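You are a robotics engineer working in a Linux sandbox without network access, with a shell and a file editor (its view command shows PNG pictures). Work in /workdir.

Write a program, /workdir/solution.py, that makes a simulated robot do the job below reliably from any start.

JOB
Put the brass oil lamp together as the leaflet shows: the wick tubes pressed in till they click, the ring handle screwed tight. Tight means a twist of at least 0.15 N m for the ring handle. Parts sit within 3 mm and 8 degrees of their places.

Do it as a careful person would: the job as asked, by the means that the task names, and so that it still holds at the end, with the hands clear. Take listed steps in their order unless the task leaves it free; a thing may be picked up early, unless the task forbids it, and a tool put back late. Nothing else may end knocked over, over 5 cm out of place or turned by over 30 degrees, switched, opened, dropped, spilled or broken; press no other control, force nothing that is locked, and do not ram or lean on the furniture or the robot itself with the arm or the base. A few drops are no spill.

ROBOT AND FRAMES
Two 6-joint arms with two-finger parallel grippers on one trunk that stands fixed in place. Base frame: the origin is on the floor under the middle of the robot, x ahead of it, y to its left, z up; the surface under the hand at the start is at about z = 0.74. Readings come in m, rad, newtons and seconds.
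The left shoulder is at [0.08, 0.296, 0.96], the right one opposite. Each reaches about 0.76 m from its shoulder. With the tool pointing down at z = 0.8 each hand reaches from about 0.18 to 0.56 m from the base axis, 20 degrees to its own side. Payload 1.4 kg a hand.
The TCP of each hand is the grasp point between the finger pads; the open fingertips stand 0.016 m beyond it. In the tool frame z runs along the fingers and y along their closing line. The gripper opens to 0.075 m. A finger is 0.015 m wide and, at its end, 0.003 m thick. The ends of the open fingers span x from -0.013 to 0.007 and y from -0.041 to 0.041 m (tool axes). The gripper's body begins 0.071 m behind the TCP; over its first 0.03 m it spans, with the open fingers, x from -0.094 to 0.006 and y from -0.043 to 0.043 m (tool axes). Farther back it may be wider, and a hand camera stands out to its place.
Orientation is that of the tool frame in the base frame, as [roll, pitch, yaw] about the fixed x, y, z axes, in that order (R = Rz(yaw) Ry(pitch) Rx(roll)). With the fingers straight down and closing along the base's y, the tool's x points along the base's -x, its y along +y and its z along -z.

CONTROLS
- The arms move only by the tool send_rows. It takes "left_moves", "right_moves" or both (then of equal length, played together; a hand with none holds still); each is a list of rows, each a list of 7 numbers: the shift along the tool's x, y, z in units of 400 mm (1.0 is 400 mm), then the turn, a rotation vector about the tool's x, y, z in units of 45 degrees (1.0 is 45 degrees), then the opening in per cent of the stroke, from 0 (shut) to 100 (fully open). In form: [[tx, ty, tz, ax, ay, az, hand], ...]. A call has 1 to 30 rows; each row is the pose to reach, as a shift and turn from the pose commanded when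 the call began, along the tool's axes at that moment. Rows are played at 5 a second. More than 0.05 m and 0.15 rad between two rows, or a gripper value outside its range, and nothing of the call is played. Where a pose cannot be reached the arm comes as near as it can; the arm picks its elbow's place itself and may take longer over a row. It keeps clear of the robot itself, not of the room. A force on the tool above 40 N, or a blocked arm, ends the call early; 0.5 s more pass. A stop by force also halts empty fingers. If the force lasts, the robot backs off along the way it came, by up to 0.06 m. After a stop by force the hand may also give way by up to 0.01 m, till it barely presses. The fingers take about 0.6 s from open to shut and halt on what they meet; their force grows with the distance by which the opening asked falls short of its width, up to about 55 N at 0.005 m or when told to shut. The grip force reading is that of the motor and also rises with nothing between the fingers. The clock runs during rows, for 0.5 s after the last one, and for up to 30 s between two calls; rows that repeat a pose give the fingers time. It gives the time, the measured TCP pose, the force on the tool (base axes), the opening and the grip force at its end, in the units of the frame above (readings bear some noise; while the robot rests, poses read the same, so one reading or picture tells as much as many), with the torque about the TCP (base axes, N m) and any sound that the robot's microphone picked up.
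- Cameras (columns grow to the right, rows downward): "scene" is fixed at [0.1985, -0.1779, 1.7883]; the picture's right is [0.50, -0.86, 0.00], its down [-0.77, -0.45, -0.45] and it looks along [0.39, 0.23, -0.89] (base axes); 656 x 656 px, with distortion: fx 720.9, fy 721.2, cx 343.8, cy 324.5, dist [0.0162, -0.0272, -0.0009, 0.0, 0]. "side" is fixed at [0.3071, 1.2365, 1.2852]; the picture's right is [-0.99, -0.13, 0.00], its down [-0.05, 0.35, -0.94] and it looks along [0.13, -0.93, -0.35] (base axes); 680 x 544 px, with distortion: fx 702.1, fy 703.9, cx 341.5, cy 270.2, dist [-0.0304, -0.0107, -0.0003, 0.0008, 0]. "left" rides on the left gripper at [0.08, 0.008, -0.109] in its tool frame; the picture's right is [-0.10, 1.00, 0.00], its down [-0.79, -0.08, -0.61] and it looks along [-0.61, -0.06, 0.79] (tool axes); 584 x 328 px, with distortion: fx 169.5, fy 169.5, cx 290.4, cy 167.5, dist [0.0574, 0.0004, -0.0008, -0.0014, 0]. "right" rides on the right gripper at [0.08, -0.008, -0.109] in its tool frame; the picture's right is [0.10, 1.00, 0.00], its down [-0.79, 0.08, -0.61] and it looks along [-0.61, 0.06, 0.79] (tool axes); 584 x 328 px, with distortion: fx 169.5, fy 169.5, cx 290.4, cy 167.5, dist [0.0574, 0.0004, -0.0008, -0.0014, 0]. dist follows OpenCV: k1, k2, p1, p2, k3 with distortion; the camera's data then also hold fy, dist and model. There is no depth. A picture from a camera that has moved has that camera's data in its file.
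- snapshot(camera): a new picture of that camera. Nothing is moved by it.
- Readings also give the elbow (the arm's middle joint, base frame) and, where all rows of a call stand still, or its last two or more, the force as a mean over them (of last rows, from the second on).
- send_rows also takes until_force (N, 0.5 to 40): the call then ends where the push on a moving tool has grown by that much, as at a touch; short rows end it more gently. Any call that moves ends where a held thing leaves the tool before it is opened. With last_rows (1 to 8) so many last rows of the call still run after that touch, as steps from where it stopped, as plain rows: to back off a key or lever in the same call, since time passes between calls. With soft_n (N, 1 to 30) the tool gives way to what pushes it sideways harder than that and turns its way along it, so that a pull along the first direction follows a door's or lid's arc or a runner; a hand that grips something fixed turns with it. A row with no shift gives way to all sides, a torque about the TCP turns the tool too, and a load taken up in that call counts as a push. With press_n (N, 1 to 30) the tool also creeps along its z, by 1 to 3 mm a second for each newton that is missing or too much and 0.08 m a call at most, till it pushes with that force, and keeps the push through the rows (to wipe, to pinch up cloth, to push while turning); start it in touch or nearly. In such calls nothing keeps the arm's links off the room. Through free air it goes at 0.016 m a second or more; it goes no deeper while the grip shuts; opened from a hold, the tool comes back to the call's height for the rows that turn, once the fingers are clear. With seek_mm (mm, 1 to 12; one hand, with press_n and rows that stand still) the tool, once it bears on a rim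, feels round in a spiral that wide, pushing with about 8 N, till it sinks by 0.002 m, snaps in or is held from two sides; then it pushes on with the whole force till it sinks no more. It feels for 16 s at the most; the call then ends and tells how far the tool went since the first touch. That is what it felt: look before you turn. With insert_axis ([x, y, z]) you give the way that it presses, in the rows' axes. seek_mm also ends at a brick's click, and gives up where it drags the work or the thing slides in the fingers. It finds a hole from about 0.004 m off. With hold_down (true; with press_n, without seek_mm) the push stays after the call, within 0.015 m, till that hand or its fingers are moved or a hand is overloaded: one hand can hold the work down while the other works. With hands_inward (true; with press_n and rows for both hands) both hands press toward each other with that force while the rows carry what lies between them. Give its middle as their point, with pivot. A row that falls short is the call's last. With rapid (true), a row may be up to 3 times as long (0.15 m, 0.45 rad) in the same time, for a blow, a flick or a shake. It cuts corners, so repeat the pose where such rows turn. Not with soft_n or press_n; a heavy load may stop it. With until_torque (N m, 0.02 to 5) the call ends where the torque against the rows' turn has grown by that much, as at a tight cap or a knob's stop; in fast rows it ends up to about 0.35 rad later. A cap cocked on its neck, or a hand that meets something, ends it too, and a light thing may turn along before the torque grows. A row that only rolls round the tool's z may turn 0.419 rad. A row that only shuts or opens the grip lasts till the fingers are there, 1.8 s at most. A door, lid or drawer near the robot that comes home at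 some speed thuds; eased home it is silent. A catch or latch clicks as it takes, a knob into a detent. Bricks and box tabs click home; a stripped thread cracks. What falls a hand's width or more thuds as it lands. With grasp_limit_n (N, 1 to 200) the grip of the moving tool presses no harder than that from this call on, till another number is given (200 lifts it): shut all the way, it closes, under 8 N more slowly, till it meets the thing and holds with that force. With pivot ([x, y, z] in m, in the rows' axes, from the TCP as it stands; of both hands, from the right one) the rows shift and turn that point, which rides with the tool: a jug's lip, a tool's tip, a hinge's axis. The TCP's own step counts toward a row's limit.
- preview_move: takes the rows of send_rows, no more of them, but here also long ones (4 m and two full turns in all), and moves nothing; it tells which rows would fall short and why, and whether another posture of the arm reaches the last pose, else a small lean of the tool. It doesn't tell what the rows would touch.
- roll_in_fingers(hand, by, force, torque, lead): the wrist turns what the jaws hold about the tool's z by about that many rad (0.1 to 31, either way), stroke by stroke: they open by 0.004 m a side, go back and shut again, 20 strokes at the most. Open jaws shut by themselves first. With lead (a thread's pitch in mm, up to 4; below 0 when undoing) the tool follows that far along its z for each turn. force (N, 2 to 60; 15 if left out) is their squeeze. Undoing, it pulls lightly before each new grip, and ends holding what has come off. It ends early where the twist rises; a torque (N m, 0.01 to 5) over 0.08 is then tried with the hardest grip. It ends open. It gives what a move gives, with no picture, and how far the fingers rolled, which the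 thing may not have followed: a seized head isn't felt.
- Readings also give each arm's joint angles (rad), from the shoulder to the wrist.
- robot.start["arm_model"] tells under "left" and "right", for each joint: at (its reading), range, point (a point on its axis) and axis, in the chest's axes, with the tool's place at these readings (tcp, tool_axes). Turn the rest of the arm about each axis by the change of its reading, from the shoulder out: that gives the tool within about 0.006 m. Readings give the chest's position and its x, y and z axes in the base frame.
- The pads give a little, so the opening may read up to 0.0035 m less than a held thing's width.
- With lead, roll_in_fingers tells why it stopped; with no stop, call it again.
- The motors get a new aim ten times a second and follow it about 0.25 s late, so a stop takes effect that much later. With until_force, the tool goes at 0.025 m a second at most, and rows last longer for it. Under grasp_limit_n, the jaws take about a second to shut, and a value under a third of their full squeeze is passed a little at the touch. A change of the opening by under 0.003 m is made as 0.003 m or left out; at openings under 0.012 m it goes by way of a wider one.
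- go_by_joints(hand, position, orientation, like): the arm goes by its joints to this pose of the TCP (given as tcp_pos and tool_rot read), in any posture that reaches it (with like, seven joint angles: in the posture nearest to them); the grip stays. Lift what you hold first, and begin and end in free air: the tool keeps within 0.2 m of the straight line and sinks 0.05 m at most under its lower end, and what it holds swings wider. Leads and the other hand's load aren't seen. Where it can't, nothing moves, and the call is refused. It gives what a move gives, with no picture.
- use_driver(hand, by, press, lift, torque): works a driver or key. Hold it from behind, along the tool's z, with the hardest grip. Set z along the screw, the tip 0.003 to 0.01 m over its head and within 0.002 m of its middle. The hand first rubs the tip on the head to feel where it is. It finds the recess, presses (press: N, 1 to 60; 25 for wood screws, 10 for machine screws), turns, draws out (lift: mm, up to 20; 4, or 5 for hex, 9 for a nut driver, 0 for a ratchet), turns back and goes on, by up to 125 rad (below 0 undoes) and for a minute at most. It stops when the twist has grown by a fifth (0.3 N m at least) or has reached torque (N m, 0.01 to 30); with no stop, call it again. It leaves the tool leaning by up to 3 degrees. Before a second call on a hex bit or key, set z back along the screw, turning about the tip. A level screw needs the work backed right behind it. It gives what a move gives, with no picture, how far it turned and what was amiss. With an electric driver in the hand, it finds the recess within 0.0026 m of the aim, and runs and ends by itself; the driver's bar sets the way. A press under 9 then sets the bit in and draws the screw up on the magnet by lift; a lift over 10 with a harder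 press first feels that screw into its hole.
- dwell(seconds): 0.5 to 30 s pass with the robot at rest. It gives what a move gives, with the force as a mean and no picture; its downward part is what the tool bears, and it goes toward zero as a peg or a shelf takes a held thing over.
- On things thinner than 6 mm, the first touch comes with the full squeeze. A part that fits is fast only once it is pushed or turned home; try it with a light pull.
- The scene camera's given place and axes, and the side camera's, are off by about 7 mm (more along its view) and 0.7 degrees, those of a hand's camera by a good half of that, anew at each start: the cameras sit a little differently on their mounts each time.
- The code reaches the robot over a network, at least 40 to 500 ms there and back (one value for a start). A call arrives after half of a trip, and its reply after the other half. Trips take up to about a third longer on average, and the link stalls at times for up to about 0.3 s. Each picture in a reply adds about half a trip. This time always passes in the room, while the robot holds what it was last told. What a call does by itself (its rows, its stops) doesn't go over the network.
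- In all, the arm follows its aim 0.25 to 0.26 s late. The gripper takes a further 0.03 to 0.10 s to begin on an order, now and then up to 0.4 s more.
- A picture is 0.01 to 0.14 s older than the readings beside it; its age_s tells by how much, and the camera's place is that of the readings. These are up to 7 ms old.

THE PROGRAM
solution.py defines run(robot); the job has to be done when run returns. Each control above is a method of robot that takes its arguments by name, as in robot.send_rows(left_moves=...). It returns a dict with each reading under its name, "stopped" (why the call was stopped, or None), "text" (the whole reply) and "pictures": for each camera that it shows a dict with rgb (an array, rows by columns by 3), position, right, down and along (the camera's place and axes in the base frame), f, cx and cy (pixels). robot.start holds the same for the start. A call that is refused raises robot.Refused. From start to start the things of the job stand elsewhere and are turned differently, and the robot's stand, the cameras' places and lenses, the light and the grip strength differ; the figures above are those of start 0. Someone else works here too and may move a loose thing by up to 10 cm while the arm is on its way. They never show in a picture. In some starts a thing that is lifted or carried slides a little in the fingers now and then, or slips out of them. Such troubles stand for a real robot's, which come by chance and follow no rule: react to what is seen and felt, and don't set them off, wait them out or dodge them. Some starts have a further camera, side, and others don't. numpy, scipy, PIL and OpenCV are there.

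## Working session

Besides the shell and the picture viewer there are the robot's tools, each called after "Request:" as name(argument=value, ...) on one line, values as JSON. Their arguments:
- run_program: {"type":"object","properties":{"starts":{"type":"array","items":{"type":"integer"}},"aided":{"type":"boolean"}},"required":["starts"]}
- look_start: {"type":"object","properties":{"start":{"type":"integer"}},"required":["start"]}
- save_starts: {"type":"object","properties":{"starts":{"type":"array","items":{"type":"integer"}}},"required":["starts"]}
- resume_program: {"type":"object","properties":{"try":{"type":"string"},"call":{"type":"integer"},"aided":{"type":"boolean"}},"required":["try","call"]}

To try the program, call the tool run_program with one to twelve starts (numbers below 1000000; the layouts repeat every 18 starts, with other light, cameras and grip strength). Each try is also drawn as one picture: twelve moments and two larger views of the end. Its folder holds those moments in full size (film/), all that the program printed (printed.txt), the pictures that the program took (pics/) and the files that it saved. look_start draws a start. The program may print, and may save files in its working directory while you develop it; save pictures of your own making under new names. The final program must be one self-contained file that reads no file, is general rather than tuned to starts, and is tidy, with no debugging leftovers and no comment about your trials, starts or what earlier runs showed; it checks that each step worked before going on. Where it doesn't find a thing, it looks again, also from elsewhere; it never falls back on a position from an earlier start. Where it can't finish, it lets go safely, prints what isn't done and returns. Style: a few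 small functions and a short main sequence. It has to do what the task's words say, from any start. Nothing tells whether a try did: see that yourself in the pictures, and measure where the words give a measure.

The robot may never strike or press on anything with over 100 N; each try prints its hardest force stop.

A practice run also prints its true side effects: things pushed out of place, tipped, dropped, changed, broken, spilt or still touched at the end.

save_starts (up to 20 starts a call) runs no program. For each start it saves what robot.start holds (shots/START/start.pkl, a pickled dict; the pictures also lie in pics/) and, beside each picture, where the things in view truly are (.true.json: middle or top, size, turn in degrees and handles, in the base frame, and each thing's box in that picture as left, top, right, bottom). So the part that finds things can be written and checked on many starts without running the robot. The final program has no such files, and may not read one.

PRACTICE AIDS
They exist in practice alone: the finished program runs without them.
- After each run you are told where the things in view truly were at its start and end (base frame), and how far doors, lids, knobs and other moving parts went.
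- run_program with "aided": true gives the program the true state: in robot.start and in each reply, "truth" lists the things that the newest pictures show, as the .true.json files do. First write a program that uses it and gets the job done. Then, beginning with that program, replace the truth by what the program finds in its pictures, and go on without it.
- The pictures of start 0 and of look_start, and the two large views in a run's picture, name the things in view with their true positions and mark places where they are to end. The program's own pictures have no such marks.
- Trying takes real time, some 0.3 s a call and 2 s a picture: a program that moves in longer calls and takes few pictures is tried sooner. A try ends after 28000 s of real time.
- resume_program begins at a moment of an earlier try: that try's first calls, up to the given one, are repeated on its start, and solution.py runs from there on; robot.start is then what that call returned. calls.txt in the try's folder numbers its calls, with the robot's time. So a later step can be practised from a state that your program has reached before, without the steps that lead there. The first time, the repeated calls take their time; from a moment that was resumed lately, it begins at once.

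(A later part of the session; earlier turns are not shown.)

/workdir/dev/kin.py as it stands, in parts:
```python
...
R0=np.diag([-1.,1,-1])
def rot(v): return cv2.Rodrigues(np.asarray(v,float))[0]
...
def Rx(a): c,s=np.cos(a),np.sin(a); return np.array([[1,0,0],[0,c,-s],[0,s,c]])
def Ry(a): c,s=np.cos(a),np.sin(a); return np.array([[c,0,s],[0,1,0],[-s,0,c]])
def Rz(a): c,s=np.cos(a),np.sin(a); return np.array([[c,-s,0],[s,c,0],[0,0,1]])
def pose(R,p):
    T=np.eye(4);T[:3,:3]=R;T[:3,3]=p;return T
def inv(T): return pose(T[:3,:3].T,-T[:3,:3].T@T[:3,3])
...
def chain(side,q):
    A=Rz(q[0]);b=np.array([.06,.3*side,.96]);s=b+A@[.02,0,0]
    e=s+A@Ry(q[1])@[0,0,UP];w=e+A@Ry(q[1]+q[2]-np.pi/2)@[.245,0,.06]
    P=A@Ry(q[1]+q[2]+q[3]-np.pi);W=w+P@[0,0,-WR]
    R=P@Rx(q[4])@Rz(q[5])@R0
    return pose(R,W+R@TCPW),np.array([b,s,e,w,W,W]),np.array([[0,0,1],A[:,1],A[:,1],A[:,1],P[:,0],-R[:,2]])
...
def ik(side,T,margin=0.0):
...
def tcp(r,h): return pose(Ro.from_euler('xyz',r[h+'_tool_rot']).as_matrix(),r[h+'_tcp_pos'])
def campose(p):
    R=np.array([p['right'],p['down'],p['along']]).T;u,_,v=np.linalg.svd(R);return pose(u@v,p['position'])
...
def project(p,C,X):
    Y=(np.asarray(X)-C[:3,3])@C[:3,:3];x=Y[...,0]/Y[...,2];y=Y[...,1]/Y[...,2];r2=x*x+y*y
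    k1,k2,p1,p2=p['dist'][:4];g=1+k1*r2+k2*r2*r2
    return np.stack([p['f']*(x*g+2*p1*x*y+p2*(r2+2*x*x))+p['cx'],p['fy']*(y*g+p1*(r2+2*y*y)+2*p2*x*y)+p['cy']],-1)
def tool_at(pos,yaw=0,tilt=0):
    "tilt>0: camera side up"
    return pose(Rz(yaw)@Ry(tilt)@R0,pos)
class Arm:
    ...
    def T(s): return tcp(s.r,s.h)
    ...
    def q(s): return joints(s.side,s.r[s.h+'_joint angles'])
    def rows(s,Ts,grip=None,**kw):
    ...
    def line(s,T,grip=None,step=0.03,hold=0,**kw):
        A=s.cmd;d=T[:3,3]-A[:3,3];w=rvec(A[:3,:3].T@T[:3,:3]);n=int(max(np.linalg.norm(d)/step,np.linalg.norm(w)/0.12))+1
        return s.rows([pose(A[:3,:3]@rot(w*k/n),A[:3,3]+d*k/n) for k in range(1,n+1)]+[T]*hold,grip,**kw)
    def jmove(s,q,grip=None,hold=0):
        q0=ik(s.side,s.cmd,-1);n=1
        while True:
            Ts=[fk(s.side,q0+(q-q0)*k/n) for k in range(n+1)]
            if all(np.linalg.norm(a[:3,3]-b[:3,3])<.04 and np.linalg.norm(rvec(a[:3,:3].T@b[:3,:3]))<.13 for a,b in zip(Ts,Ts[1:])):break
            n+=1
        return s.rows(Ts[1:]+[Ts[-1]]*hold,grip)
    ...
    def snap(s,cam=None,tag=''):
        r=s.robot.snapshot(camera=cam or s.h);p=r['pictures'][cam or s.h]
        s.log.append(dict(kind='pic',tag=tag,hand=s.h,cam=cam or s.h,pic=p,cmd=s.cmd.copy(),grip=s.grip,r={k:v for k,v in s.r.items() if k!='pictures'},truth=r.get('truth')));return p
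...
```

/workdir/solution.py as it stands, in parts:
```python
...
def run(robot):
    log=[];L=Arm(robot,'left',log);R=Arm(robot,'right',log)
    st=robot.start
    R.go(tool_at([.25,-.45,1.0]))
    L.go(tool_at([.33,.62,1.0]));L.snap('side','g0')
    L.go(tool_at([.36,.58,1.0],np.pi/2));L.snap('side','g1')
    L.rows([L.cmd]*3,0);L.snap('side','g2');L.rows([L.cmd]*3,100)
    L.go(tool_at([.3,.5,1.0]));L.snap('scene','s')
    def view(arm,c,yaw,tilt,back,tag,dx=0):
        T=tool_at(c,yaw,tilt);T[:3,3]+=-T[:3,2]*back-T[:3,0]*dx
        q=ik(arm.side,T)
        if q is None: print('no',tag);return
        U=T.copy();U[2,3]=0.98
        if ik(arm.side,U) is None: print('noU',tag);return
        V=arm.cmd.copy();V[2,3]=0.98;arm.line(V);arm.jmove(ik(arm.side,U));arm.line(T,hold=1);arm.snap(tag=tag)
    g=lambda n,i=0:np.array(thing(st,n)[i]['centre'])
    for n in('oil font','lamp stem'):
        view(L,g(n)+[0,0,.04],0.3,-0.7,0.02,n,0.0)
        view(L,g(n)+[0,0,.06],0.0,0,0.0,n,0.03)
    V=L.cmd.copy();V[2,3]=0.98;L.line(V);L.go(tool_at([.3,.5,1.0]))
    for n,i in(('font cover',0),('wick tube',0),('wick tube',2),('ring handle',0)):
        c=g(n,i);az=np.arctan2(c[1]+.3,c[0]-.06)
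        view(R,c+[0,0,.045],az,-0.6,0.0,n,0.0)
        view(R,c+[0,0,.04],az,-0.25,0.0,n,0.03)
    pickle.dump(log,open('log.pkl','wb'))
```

```bash
cd /workdir; python - <<'E'
s=open('solution.py').read()
s=s.replace("[.33,.62,1.0]","[.26,.58,0.98]").replace("[.36,.58,1.0],np.pi/2","[.28,.55,0.98],np.pi/2")
s=s.replace("""        U=T.copy();U[2,3]=0.98
        if ik(arm.side,U) is None: print('noU',tag);return
        V=arm.cmd.copy();V[2,3]=0.98;arm.line(V);arm.jmove(ik(arm.side,U));arm.line(T,hold=1);arm.snap(tag=tag)
""","""        u=q.copy();u[1]-=0.3
        arm.jmove(u);arm.jmove(q,hold=1);arm.snap(tag=tag);arm.jmove(u)
""").replace("V=L.cmd.copy();V[2,3]=0.98;L.line(V);","").replace("0.0,0,0.0,n,0.03","0.0,-0.2,0.0,n,0.03")
open('solution.py','w').write(s)
E
```

```text
(no output)
```

Request:
run_program(starts=[0], aided=true)

```text
start 0: the program ran to its end; ended at 47 s after 35 calls; force stops 0; side effects: none; picture: runs/005_start0/film.png
truly, at the start (base frame, m): lamp foot middle [0.352, 0.259, 0.837], turned -109.0 degrees; lamp stem middle [0.57, 0.231, 0.775], turned 56.0 degrees; oil font middle [0.558, 0.369, 0.768], turned 93.0 degrees; font cover middle [0.554, 0.088, 0.753], turned 105.0 degrees; wick tube middle [0.654, -0.034, 0.749], turned 53.0 degrees; wick tube middle [0.491, 0.151, 0.749], turned -164.0 degrees; wick tube middle [0.455, -0.15, 0.749], turned -99.0 degrees; ring handle middle [0.603, -0.353, 0.756], turned -51.0 degrees
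truly, at the end (base frame, m): lamp foot middle [0.352, 0.259, 0.837], turned -109.0 degrees; lamp stem middle [0.57, 0.231, 0.775], turned 56.0 degrees; oil font middle [0.558, 0.369, 0.768], turned 93.0 degrees; font cover middle [0.554, 0.088, 0.753], turned 105.0 degrees; wick tube middle [0.654, -0.034, 0.749], turned 53.0 degrees; wick tube middle [0.491, 0.151, 0.749], turned -164.0 degrees; wick tube middle [0.455, -0.15, 0.749], turned -99.0 degrees; ring handle middle [0.603, -0.353, 0.756], turned -51.0 degrees; parts board middle [0.638, -0.26, 0.753], turned -113.0 degrees; oil jug middle [0.999, -0.526, 0.81], turned -60.0 degrees
no oil font
no lamp stem
no font cover
no wick tube
no wick tube
no ring handle
```

```bash
cd /workdir; cat > tmp/v1.py <<'E'
import sys;sys.path.insert(0,'dev')
from kin import *
log=pickle.load(open('runs/005_start0/log.pkl','rb'))
P=[l for l in log if l['kind']=='pic']
print([(l['tag'],l['cam']) for l in P])
out=[]
for l in P[:3]:
    p=l['pic'];T=tcp(l['r'],'left');C=campose(p)
    S=2.4
    im=(255*(p['rgb'][:,:,::-1]/255.)**0.6).astype(np.uint8)
    c=project(p,C,T[:3,3]);x0=int(c[0]-150);y0=int(c[1]-330) 
    x0=max(0,min(x0,680-330));y0=max(0,y0)
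    im=cv2.resize(im[y0:y0+370,x0:x0+330],None,fx=S,fy=S,interpolation=cv2.INTER_CUBIC)
    for a in np.arange(-.14,.161,.02):
        for z in np.arange(-.26,.021,.02):
            X=[a,0,z] if l['tag']=='g0' else [0,a,z]
            u=(project(p,C,T[:3,:3]@X+T[:3,3])-[x0,y0]+.5)*S
            cv2.circle(im,tuple(u.astype(int)),2,(0,0,255) if abs(a)<1e-6 or abs(z)<1e-6 or abs(z+.1)<1e-6 or abs(z+.2)<1e-6 else (0,255,0),-1)
    out.append(im)
cv2.imwrite('tmp/a.png',np.hstack(out[:2]))
ims=[l['pic']['rgb'][:,:,::-1] for l in P[4:]]
cv2.imwrite('tmp/b.png',np.vstack([np.hstack(ims[i:i+2]) for i in range(0,6,2)]))
E
python tmp/v1.py
```

```text
[('g0', 'side'), ('g1', 'side'), ('g2', 'side'), ('s', 'scene'), ('oil font', 'left'), ('lamp stem', 'left'), ('font cover', 'right'), ('wick tube', 'right'), ('wick tube', 'right'), ('ring handle', 'right')]
```

View /workdir/tmp/a.png

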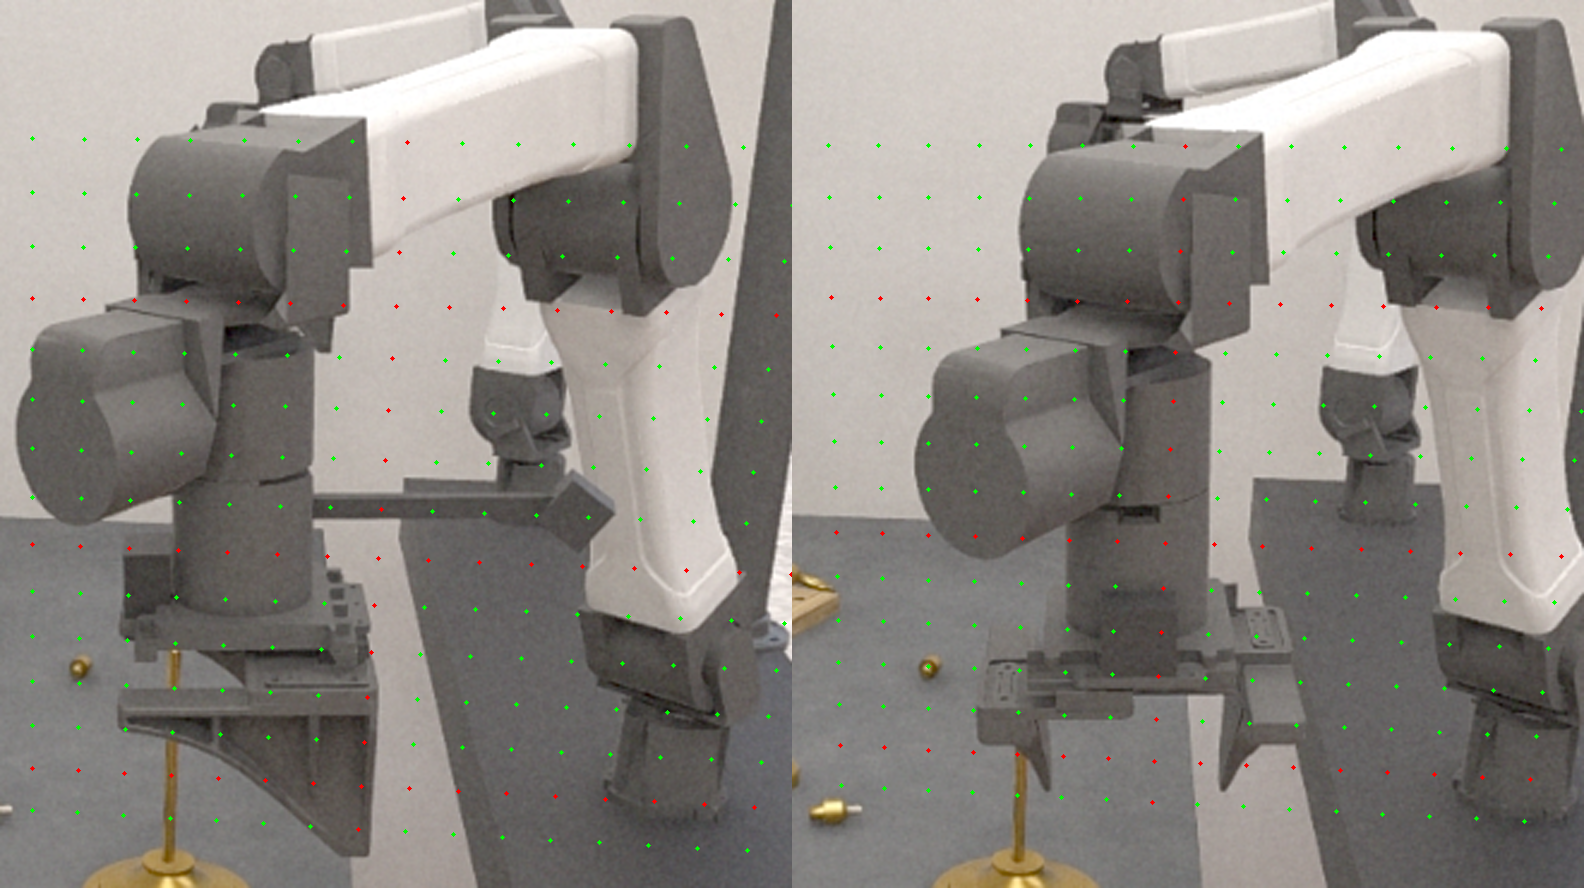

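View /workdir/tmp/b.png

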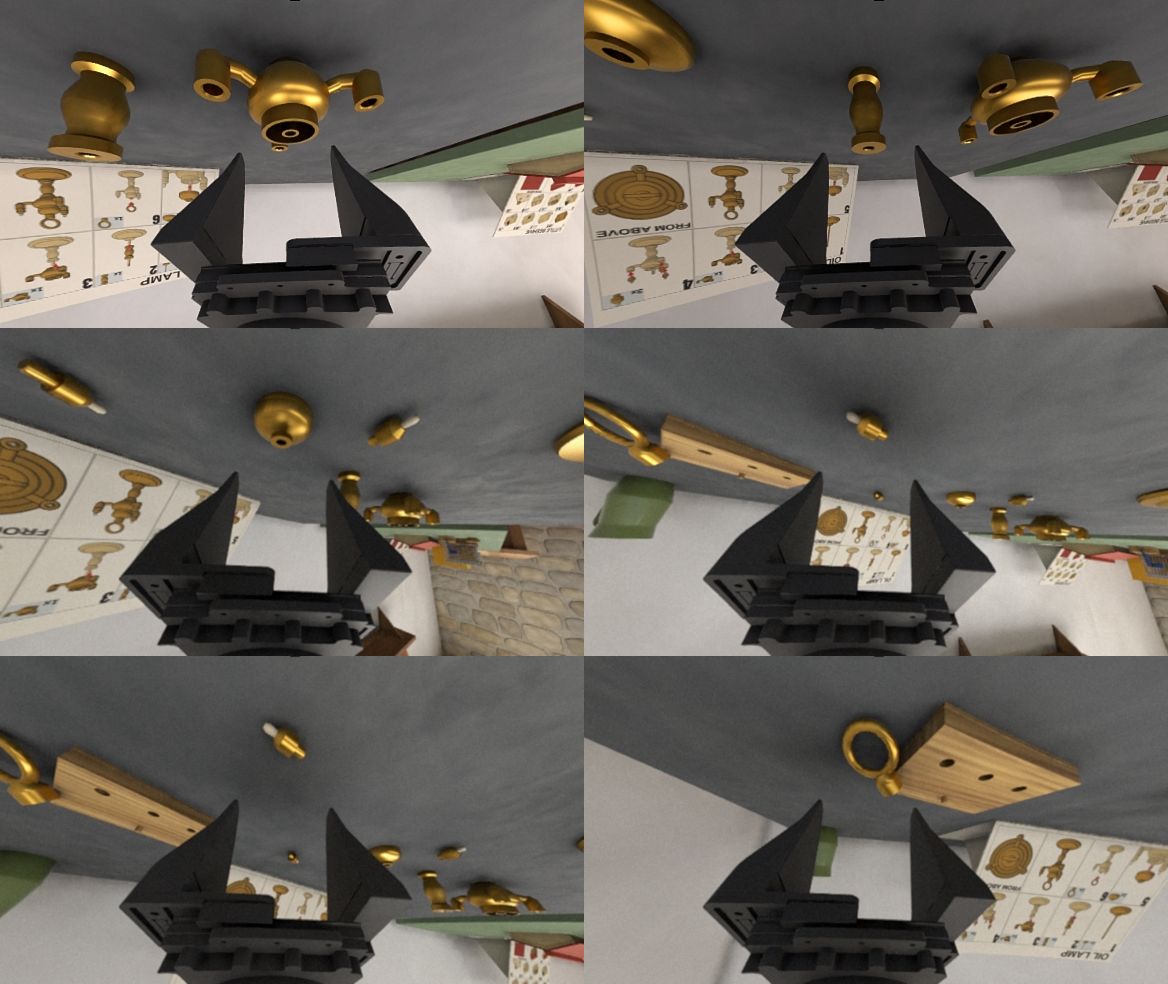

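```bash
cd /workdir; cat > tmp/v2.py <<'E'
import sys;sys.path.insert(0,'dev')
from kin import *
log=pickle.load(open('runs/005_start0/log.pkl','rb'))
P=[l['pic']['rgb'][:,:,::-1] for l in log if l['kind']=='pic']
def crop(im,x,y,w,h,S,flip=False):
    c=im[y:y+h,x:x+w]
    if flip:c=c[::-1,::-1]
    return cv2.resize((255*(c/255.)**.8).astype(np.uint8),None,fx=S,fy=S,interpolation=cv2.INTER_CUBIC)
a=crop(P[4],30,35,370,135,4,True)
d=pickle.load(open('shots/2/start.pkl','rb'))['pictures']['side']['rgb'][:,:,::-1]
b=np.hstack([crop(P[6],10,20,110,80,5),crop(P[6],240,50,186,80,5)])
cv2.imwrite('tmp/a.png',np.vstack([a,b]))
ims=[pickle.load(open(f'shots/{s}/start.pkl','rb'))['pictures']['side']['rgb'][:,:,::-1] for s in (1,2,5,17,9,12)]
cv2.imwrite('tmp/b.png',np.vstack([np.hstack(ims[:3]),np.hstack(ims[3:])]))
E
python tmp/v2.py
```

```text
(no output)
```

View /workdir/tmp/a.png

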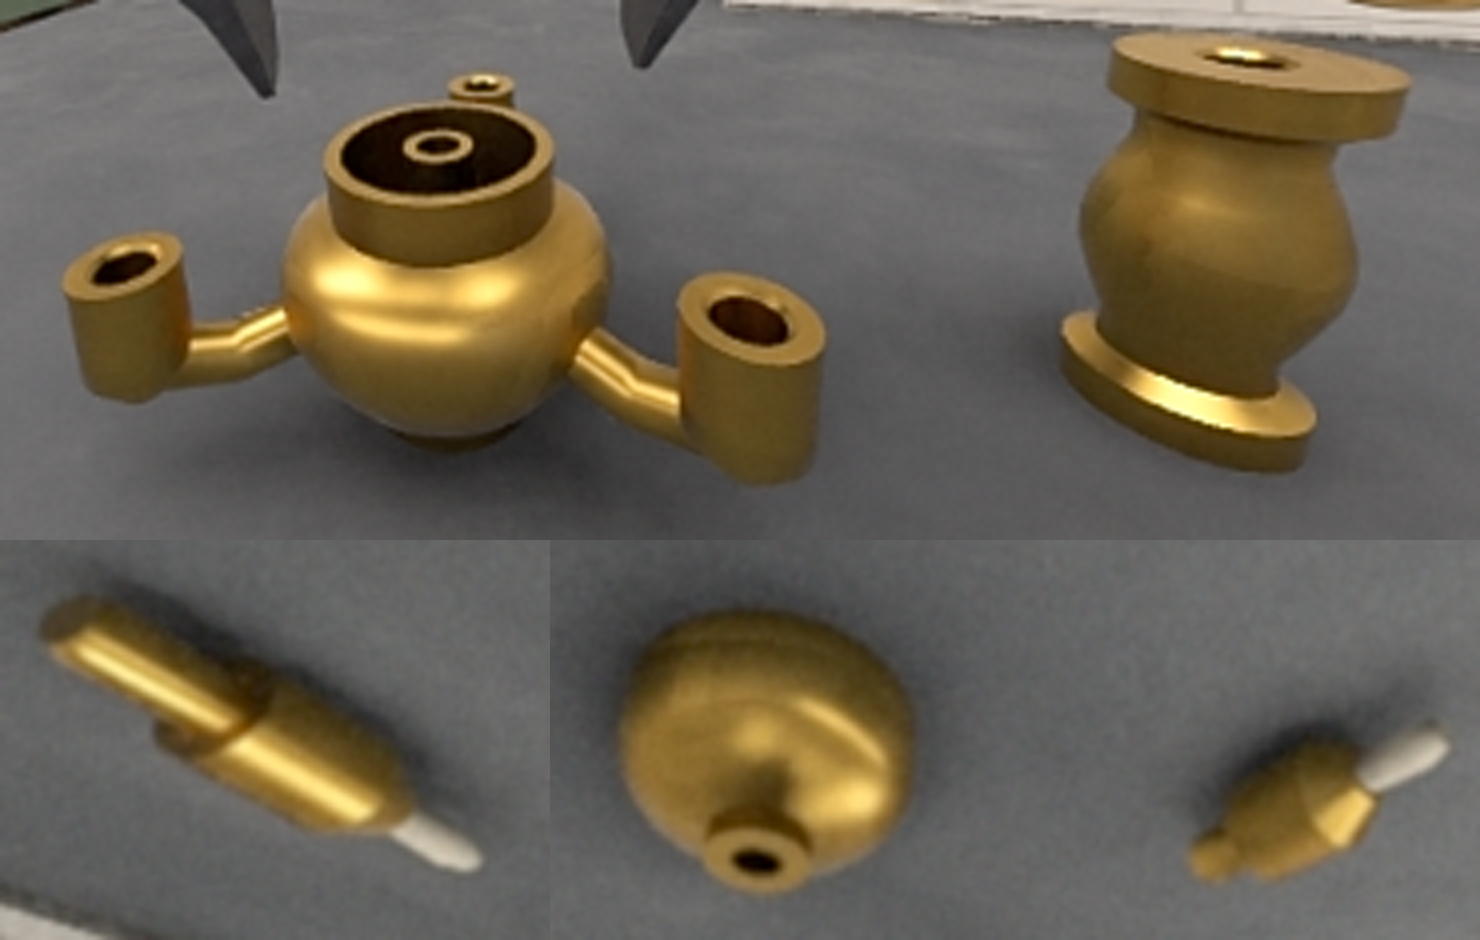

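View /workdir/tmp/b.png

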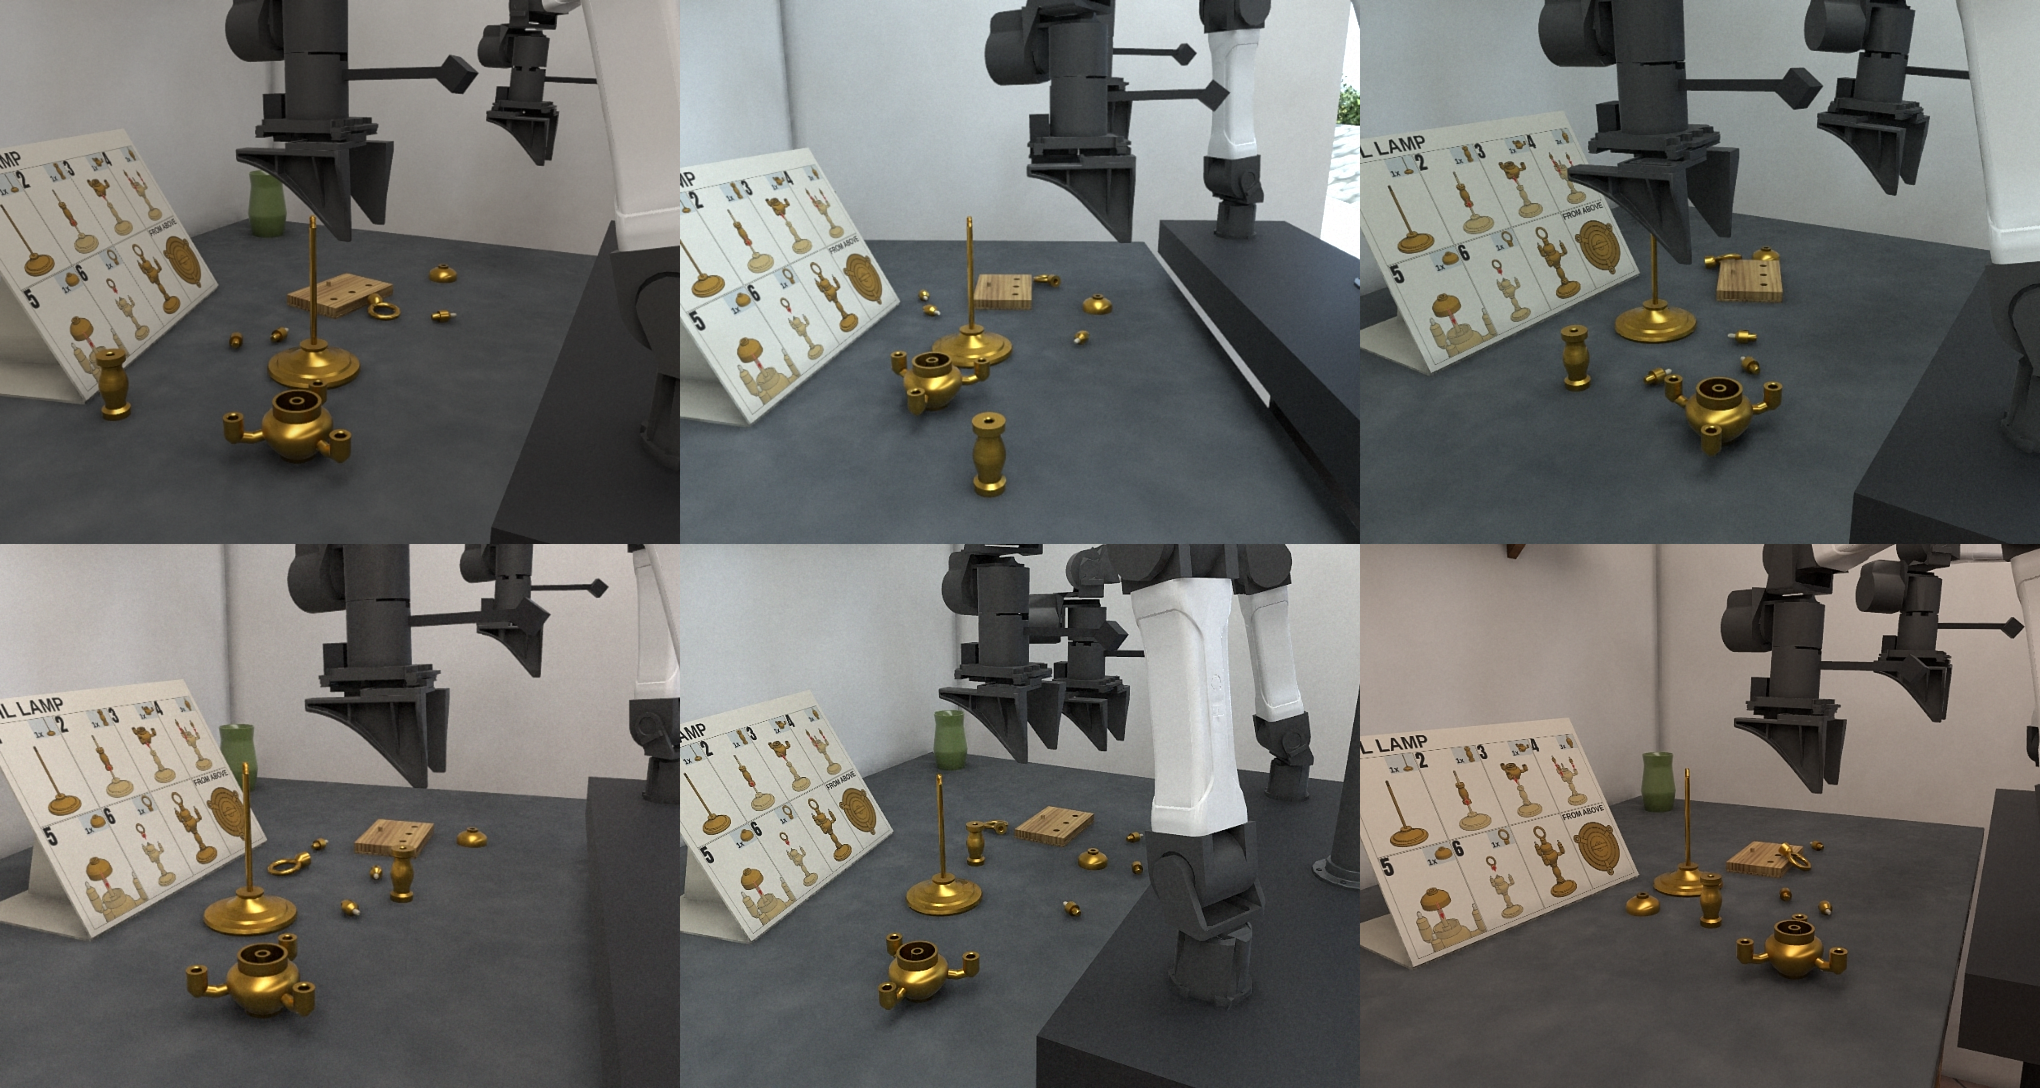

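```bash
cd /workdir; cat >> dev/kin.py <<'E'
def _balls():
    B=[]
    for sy in(-1,1):
        for x,y,z,r in[(-.003,.04,.01,.008),(-.01,.042,-.005,.012),(-.005,.048,-.025,.014),(-.03,.046,-.02,.014),(-.06,.048,-.04,.014),(-.085,.05,-.05,.014),(-.005,.052,-.05,.016),(-.04,.052,-.05,.016),(-.01,.035,-.075,.02),(-.075,.03,-.08,.025)]:B.append((x,y*sy,z,r))
    B+=[(-.01,0,-.075,.02),(-.044,0,-.09,.04),(-.044,0,-.13,.035),(-.044,0,-.17,.035),(.02,0,-.117,.012),(.05,0,-.117,.012),(.085,0,-.115,.022)]
    return np.array(B)
BALLS=_balls()
def balls(side,q):
    T,P,A=chain(side,q);X=BALLS[:,:3]@T[:3,:3].T+T[:3,3]
    o=[P[4]+A[4]*.065,P[3]]+[P[2]+(P[3]-P[2])*k/6 for k in range(6)]
    return np.vstack([X,o]),np.r_[BALLS[:,3],[.045]*8]
def clearance(side,q,things):
    X,r=balls(side,q);c=(X[:,2]-r-.74).min()
    c=min(c,(np.maximum(X[:,0]-.17,X[:,2]-.87)-r)[:-6].min())
    for t in things:
        cy=[(t['size'][0]/2+.005 if t['tilt']<30 else .035,t['foot_top_z'][1])]
        if t['name']=='lamp foot':cy=[(.06,.775),(.006,.935)]
        if t['name']=='parts board':cy=[(.09,.78)]
        if t['name']=='leaflet':continue
        for R,h in cy:
            a=np.hypot(*(X[:,:2]-t['centre'][:2]).T)-R;b=X[:,2]-h
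            c=min(c,(np.hypot(np.maximum(a,0),np.maximum(b,0))-r).min())
    return c
def all_truth(s):
    import json,glob
    T={}
    for f in glob.glob(f'/workdir/shots/{s%18}/pics/*.true.json'):
        for t in json.load(open(f))['things']:T[(t['name'],tuple(t['centre']))]=t
    return [T[k] for k in sorted(T)]
E
cat > solution.py <<'E'
import sys,os;sys.path.insert(0,'/workdir/dev')
from kin import *
def run(robot):
    s=int(os.getcwd().split('start')[-1]);things=all_truth(s);rng=np.random.default_rng(s)
    log=[];L=Arm(robot,'left',log);R=Arm(robot,'right',log)
    park={a:ik(a.side,tool_at([.2,.48*a.side,1.0],.7*a.side)) for a in(L,R)}
    for a in(L,R):
        a.line(tool_at([*a.cmd[:2,3],1.0]));a.jmove(park[a])
    L.snap('scene','s');L.snap('side','s')
    foot=np.array([t for t in things if t['name']=='lamp foot'][0]['centre'])
    P=[np.array(t['centre']) for t in things if t['name'] not in('leaflet','parts board','oil jug')]
    for a in(L,R):
        n=0;q0=park[a]
        for it in range(200000):
            c=P[rng.integers(len(P))] if n%2 else foot
            Rm=Rz(rng.uniform(-2.6,2.6))@Ry(rng.uniform(-.9,1.2))@Rx(rng.normal(0,.15))@R0
            T=pose(Rm,c-Rm@np.array([rng.uniform(.01,.07),rng.uniform(-.04,.04),rng.uniform(.02,.08) if n%2 else rng.uniform(.08,.2)]))
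            q=ik(a.side,T,.05)
            if q is None or T[1,3]*a.side<-.15 or balls(a.side,q)[0][:,0].max()>.62:continue
            u=q.copy();u[1]-=.3;u0=q0.copy();u0[1]-=.3*(n>0)
            if min(clearance(a.side,u0+(u-u0)*k,things) for k in np.linspace(0,1,15))<.025:continue
            if min(clearance(a.side,q+(u-q)*k,things) for k in np.linspace(0,1,6))<.02:continue
            if n:a.jmove(u0)
            a.jmove(u);r=a.jmove(q,hold=2);a.snap(tag='v');q0=q;n+=1
            if 'reach' in r['text']:print(r['text'])
            if n==24:break
        u=q0.copy();u[1]-=.3;a.jmove(u);u=park[a].copy();u[1]-=.3;a.jmove(u);a.jmove(park[a])
        a.snap(tag='open');a.rows([a.cmd]*4,0);a.snap(tag='shut');a.rows([a.cmd]*4,100)
    pickle.dump(log,open('log.pkl','wb'))
E
```

```text
(no output)
```

Request:
run_program(starts=[2,9,13])

```text
start 2: the program ran to its end; ended at 398 s after 210 calls; force stops 0; side effects: none; picture: runs/006_start2/film.png
truly, at the start (base frame, m): lamp foot middle [0.493, -0.064, 0.837], turned 8.0 degrees; lamp stem middle [0.447, 0.246, 0.775], turned 118.0 degrees; oil font middle [0.526, 0.102, 0.768], turned 172.0 degrees; font cover middle [0.298, -0.244, 0.753], turned 54.0 degrees; wick tube middle [0.337, -0.097, 0.749], turned 60.0 degrees; wick tube middle [0.573, -0.207, 0.749], turned 137.0 degrees; wick tube middle [0.599, -0.284, 0.749], turned 112.0 degrees; ring handle middle [0.38, -0.394, 0.748], turned 27.0 degrees; parts board middle [0.46, -0.315, 0.753], turned -90.0 degrees
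truly, at the end (base frame, m): lamp foot middle [0.493, -0.064, 0.837], turned 8.0 degrees; lamp stem middle [0.447, 0.246, 0.775], turned 118.0 degrees; oil font middle [0.526, 0.102, 0.768], turned 172.0 degrees; font cover middle [0.298, -0.244, 0.753], turned 54.0 degrees; wick tube middle [0.337, -0.097, 0.749], turned 60.0 degrees; wick tube middle [0.573, -0.207, 0.749], turned 137.0 degrees; wick tube middle [0.599, -0.284, 0.749], turned 112.0 degrees; ring handle middle [0.38, -0.394, 0.748], turned 27.0 degrees; parts board middle [0.46, -0.315, 0.753], turned -90.0 degrees

start 9: the program ran to its end; ended at 337 s after 211 calls; force stops 0; side effects: none; picture: runs/006_start9/film.png
truly, at the start (base frame, m): lamp foot middle [0.488, 0.078, 0.837], turned -180.0 degrees; lamp stem middle [0.515, -0.059, 0.775], turned -166.0 degrees; oil font middle [0.367, 0.284, 0.768], turned -56.0 degrees; font cover middle [0.337, -0.145, 0.753], turned 68.0 degrees; wick tube middle [0.304, -0.275, 0.749], turned -120.0 degrees; wick tube middle [0.26, -0.147, 0.749], turned -65.0 degrees; wick tube middle [0.3, 0.034, 0.749], turned -34.0 degrees; ring handle middle [0.562, -0.215, 0.748], turned 45.0 degrees; parts board middle [0.46, -0.265, 0.753], turned -90.0 degrees
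truly, at the end (base frame, m): lamp foot middle [0.488, 0.078, 0.837], turned -180.0 degrees; lamp stem middle [0.515, -0.059, 0.775], turned -166.0 degrees; oil font middle [0.367, 0.284, 0.768], turned -56.0 degrees; font cover middle [0.337, -0.145, 0.753], turned 68.0 degrees; wick tube middle [0.304, -0.275, 0.749], turned -120.0 degrees; wick tube middle [0.26, -0.147, 0.749], turned -65.0 degrees; wick tube middle [0.3, 0.034, 0.749], turned -34.0 degrees; ring handle middle [0.562, -0.215, 0.748], turned 45.0 degrees; parts board middle [0.46, -0.265, 0.753], turned -90.0 degrees

start 13: the program ran to its end; ended at 393 s after 211 calls; force stops 0; side effects: none; picture: runs/006_start13/film.png
truly, at the start (base frame, m): lamp foot middle [0.482, 0.004, 0.837], turned 96.0 degrees; lamp stem middle [0.563, 0.179, 0.775], turned -162.0 degrees; oil font middle [0.43, 0.323, 0.768], turned -148.0 degrees; font cover middle [0.453, 0.15, 0.753], turned -64.0 degrees; wick tube middle [0.6, -0.125, 0.749], turned -155.0 degrees; wick tube middle [0.326, 0.041, 0.749], turned -169.0 degrees; wick tube middle [0.312, -0.046, 0.749], turned -48.0 degrees; ring handle middle [0.413, -0.307, 0.748], turned 102.0 degrees; parts board middle [0.46, -0.165, 0.753], turned -90.0 degrees; leaflet middle [0.759, 0.151, 0.873], turned -106.0 degrees
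truly, at the end (base frame, m): lamp foot middle [0.482, 0.004, 0.837], turned 96.0 degrees; lamp stem middle [0.563, 0.179, 0.775], turned -162.0 degrees; oil font middle [0.43, 0.323, 0.768], turned -148.0 degrees; font cover middle [0.453, 0.15, 0.753], turned -64.0 degrees; wick tube middle [0.6, -0.125, 0.749], turned -155.0 degrees; wick tube middle [0.326, 0.041, 0.749], turned -169.0 degrees; wick tube middle [0.312, -0.046, 0.749], turned -48.0 degrees; ring handle middle [0.413, -0.307, 0.748], turned 102.0 degrees
```

```bash
cd /workdir; cat > dev/vis.py <<'E'
from kin import *
def lathe(profile,at=(0,0),n=36,step=3.0):
    p=np.array(profile,float);pts=[p[:1]]
    for a,b in zip(p,p[1:]):
        k=int(np.ceil(np.linalg.norm(b-a)/step));pts.append(a+(b-a)*np.arange(1,k+1)[:,None]/k)
    r,z=np.vstack(pts).T;t=np.arange(n)*2*np.pi/n
    return np.stack([at[0]+np.outer(r,np.cos(t)),at[1]+np.outer(r,np.sin(t)),np.outer(z,np.ones(n))],-1)/1000
def pipe(path,r,n=16):
    p=np.array(path,float);d=np.gradient(p,axis=0);d/=np.linalg.norm(d,axis=1)[:,None];t=np.arange(n)*2*np.pi/n
    u=np.c_[d[:,1],0*d[:,0],-d[:,0]];c=np.c_[p[:,0],0*p[:,0],p[:,1]]
    return (c[:,None]+r*(u[:,None]*np.cos(t)[:,None]+np.array([0,1,0])*np.sin(t)[:,None]))/1000
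class Shape:
    def __init__(s,grids,white=()):
        s.grids=grids;s.V=np.vstack([g.reshape(-1,3) for g in grids]);E=[];F=[];N=[];Cn=[];M=[];s.bands=[];v0=f0=0
        for k,g in enumerate(grids):
            m,n=g.shape[:2];vi=v0+np.arange(m*n).reshape(m,n);fi=f0+np.arange((m-1)*n).reshape(m-1,n);h=np.roll(g,-1,1)
            N.append(np.cross(h[:-1]-g[1:],h[1:]-g[:-1]).reshape(-1,3));Cn.append(((g[1:]+g[:-1]+h[1:]+h[:-1])/4).reshape(-1,3))
            E+=[np.c_[vi[:-1].ravel(),vi[1:].ravel()],np.c_[vi[1:-1].ravel(),np.roll(vi,-1,1)[1:-1].ravel()]]
            F+=[np.c_[fi.ravel(),np.roll(fi,1,1).ravel()],np.c_[fi[:-1].ravel(),fi[1:].ravel()]]
            M.append(np.full(len(E[-1])+len(E[-2]),int(k in white)))
            s.bands+=[vi[i:i+2].ravel() for i in range(m-1)];v0+=m*n;f0+=(m-1)*n
        s.E=np.vstack(E);s.F=np.vstack(F);s.N=np.vstack(N);s.N/=np.linalg.norm(s.N,axis=1)[:,None]+1e-15;s.D=(s.N*np.vstack(Cn)).sum(1);s.M=np.concatenate(M)
        s.mid=(s.V.min(0)+s.V.max(0))/2;s.rad=np.linalg.norm(s.V-s.mid,axis=1).max()
def pix(p,Y):
    z=np.maximum(Y[...,2],1e-3);x=np.clip(Y[...,0]/z,-3,3);y=np.clip(Y[...,1]/z,-3,3);r2=np.minimum(x*x+y*y,p.get('r2',4))
    k1,k2,p1,p2=p['dist'][:4];g=1+k1*r2+k2*r2*r2
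    return np.stack([p['f']*(x*g+2*p1*x*y+p2*(r2+2*x*x))+p['cx'],p['fy']*(y*g+p1*(r2+2*y*y)+2*p2*x*y)+p['cy']],-1)
def apply(T,X): return X@T[:3,:3].T+T[:3,3]
SS=3
def draw(mask,p,shape,A,val=1):
    Y=apply(A,shape.V);U=np.round(((pix(p,Y)+.5)*SS-.5)*8).astype(np.int32)
    for b in shape.bands:
        if Y[b,2].min()>.02: cv2.fillConvexPoly(mask,cv2.convexHull(U[b]),val,8,3)
def outline(p,shape,A,mask,gap=1.5):
    eye=inv(A)[:3,3];f=shape.N@eye-shape.D;k=np.nonzero(f[shape.F[:,0]]*f[shape.F[:,1]]<0)[0]
    Y=apply(A,shape.V[shape.E[k]]);U=pix(p,Y);d=U[:,1]-U[:,0];ln=np.linalg.norm(d,axis=1)
    cnt=np.floor(ln/gap+(k*.618)%1).astype(int)*(Y[:,:,2].min(1)>.05)
    i=np.repeat(np.arange(len(k)),cnt);t=((np.arange(len(i))-np.repeat(np.cumsum(cnt)-cnt,cnt)+.5)/cnt[i])[:,None];k=k[i]
    X=shape.V[shape.E[k,0]]*(1-t)+shape.V[shape.E[k,1]]*t;u=pix(p,apply(A,X));n=np.c_[d[i,1],-d[i,0]]/ln[i,None]
    out=pix(p,apply(A,X+1e-4*shape.N[shape.F[k]].sum(1)))-u;n*=np.sign((out*n).sum(1))[:,None]
    H,W=p['rgb'].shape[:2];ok=(u>3).all(1)&(u<[W-4,H-4]).all(1)
    for s_ in(.9,2.2):
        v=np.clip(np.round((u+n*s_+.5)*SS-.5).astype(int),0,[W*SS-1,H*SS-1]);ok&=mask[v[:,1],v[:,0]]==0
    return X[ok],u[ok],n[ok],shape.M[k][ok],k[ok],t[ok]
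def feats(p):
    if 'feat' not in p:
        f=p['rgb'].astype(np.float32);g=f.mean(2);s=f.max(2)-f.min(2)
        H,W=g.shape;gray=f[::3,::3][(s<.3*g+4)[::3,::3]&(g[::3,::3]>35)&(g[::3,::3]<170)]
        wb=np.median(gray/gray.mean(1)[:,None],0);f=f/wb.astype(np.float32);p['level']=float(np.median(gray))
        c=.6*f[...,0]+.4*f[...,1]-f[...,2];p['chroma']=c
        p['sat']=cv2.GaussianBlur(c,(0,0),.6)/(cv2.GaussianBlur(f[...,0],(0,0),.6)+12)
        p['feat']=np.dstack([c,f[...,2],f.mean(2),p['sat']])
    return p['feat']
def edges(p,u,n,mat,reach):
    s=np.arange(-reach-2.5,reach+2.6,.5);U=(u[:,None]+n[:,None]*s[:,None]).astype(np.float32)
    S=cv2.remap(feats(p),U[...,0],U[...,1],cv2.INTER_LINEAR,borderMode=cv2.BORDER_REPLICATE)
    c=np.where(mat[:,None]==1,S[...,1],S[...,0]);g=c[:,:-2]-c[:,2:];s=s[1:-1]
    sat=S[...,3];inner=np.maximum(sat[:,1:-9],sat[:,3:-7]);outer=np.minimum(sat[:,9:-1],sat[:,10:])
    G=g[:,4:-4];peak=(G>=g[:,3:-5])&(G>g[:,5:-3])&(G>4)
    good=np.where(mat[:,None]==1,(inner<.25)&(G>12),(inner>.33)&(outer<.22))
    score=peak*good*np.sqrt(np.maximum(G,0))*np.exp(-.5*(s[4:-4]/reach)**2)
    j=score.argmax(1);r=np.arange(len(j));ok=score[r,j]>0
    w=g[r[:,None],j[:,None]+4+np.arange(-3,4)];w=np.maximum(w-.35*w[:,3:4],0)
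    d=s[j+4]+(w*np.arange(-3,4)*.5).sum(1)/(w.sum(1)+1e-9)
    return d,ok
def twist(x): return pose(rot(x[3:]),x[:3])
def show(p,items,S=3,reach=2):
    im=cv2.resize((255*(p['rgb'][:,:,::-1]/255.)**.8).astype(np.uint8),None,fx=S,fy=S,interpolation=cv2.INTER_CUBIC)
    H,W=p['rgb'].shape[:2];mask=np.zeros((H*SS,W*SS),np.uint8)
    for sh,A in items: draw(mask,p,sh,A)
    for sh,A in items:
        X,u,n,mat=outline(p,sh,A,mask)[:4]
        if not len(X):continue
        d,ok=edges(p,u,n,mat,reach)
        for a,o in zip(u,ok):cv2.circle(im,tuple(np.round(((a+.5)*S-.5)*8).astype(int)),8 if S>2 else 5,(0,255,0) if o else (0,0,255),-1,16,3)
    return im
E
cat > dev/shapes.py <<'E'
from vis import *
PAR=dict(
 foot=[(0,0),(57,0),(57,4),(52,7),(49,8),(47,11),(35,15),(22,20),(14,27),(16,31),(16,34),(4,34),(4,193),(3,194),(0,194)],
 stem=[(0,0),(15.5,0),(15.5,5),(11,9),(12.5,19),(15,30),(15.5,38),(14.5,46),(11.5,55),(11,61),(15.5,65),(15.5,70),(0,70)],
 font=[(0,0),(14,0),(14,5),(22,11),(28,19),(31,28),(30,36),(26,42),(21,45),(21,56),(0,56)],
 socket=[(0,22),(5,23),(9.5,28),(9.5,46),(0,46)],
 arm=[(26,28),(32,25.5),(38,23.5),(44,24),(50,25),(56,26)],
 armr=[(4.5,60)],
 cover=[(0,0),(25,0),(25,6),(23,11),(18,16),(12,19.5),(8,21),(8,25),(0,25)],
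 tube=[(0,0),(4,0),(5,1),(5,13),(9,13),(9,26),(5,30),(0,30)],
 wick=[(0,29),(3,29),(3,36),(2,38),(0,38.5)],
 nut=[(0,0),(11,0),(11,15),(6,18),(0,18)],
 loop=[(22,39.5),(4.3,0)])
def build(P,fixed=False):
    st=1e9 if fixed else 3.0
    L=lambda p,**k:lathe(p,step=st,**k)
    r,Rs=P['armr'][0];(Rr,zc),(rr,_)=P['loop'];t=np.linspace(-np.pi/2,1.5*np.pi,41)
    font=[L(P['font'])]
    for k in range(3):
        font+=[g@Rz(k*2*np.pi/3).T for g in(L(P['socket'],at=(Rs,0),n=24),pipe(P['arm'],r))]
    return dict(foot=[L(P['foot'],n=60)],stem=[L(P['stem'])],font=font,cover=[L(P['cover'])],tube=[L(P['tube'],n=24),L(P['wick'],n=16)],
      ring=[L(P['nut'],n=24),pipe(np.c_[Rr*np.cos(t),zc+Rr*np.sin(t)],rr)])
def make(P): return {k:Shape(g,(1,) if k=='tube' else ()) for k,g in build(P,True).items()}
NAME={'lamp foot':'foot','lamp stem':'stem','oil font':'font','font cover':'cover','wick tube':'tube','ring handle':'ring'}
E
cat > tmp/v3.py <<'E'
import sys;sys.path.insert(0,'dev')
from shapes import *
SH=make(PAR)
def truepose(t):
    k=NAME[t['name']];R=Rz(np.radians(t['yaw']))
    if k=='tube':R=R@Rx(np.pi/2)
    if k=='ring':R=R@Rx(np.radians(t['tilt']))
    return k,pose(R,t['centre']-R@SH[k].mid)
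if __name__=='__main__':
  log=pickle.load(open('runs/006_start13/log.pkl','rb'))
  P=[l for l in log if l['kind']=='pic']
  th=[truepose(t) for t in all_truth(13) if t['name'] in NAME]
  ims=[]
  for l in P[2:8]+P[28:34]:
    p=l['pic'];C=inv(campose(p));ims.append(show(p,[(SH[k],C@T) for k,T in th],1))
  cv2.imwrite('tmp/a.png',np.vstack([np.hstack(ims[i:i+3]) for i in range(0,12,3)]))
  p=P[0]['pic'];C=inv(campose(p));cv2.imwrite('tmp/b.png',show(p,[(SH[k],C@T) for k,T in th],2)[480:1050,100:1250])
E
python tmp/v3.py
```

```text
(no output)
```

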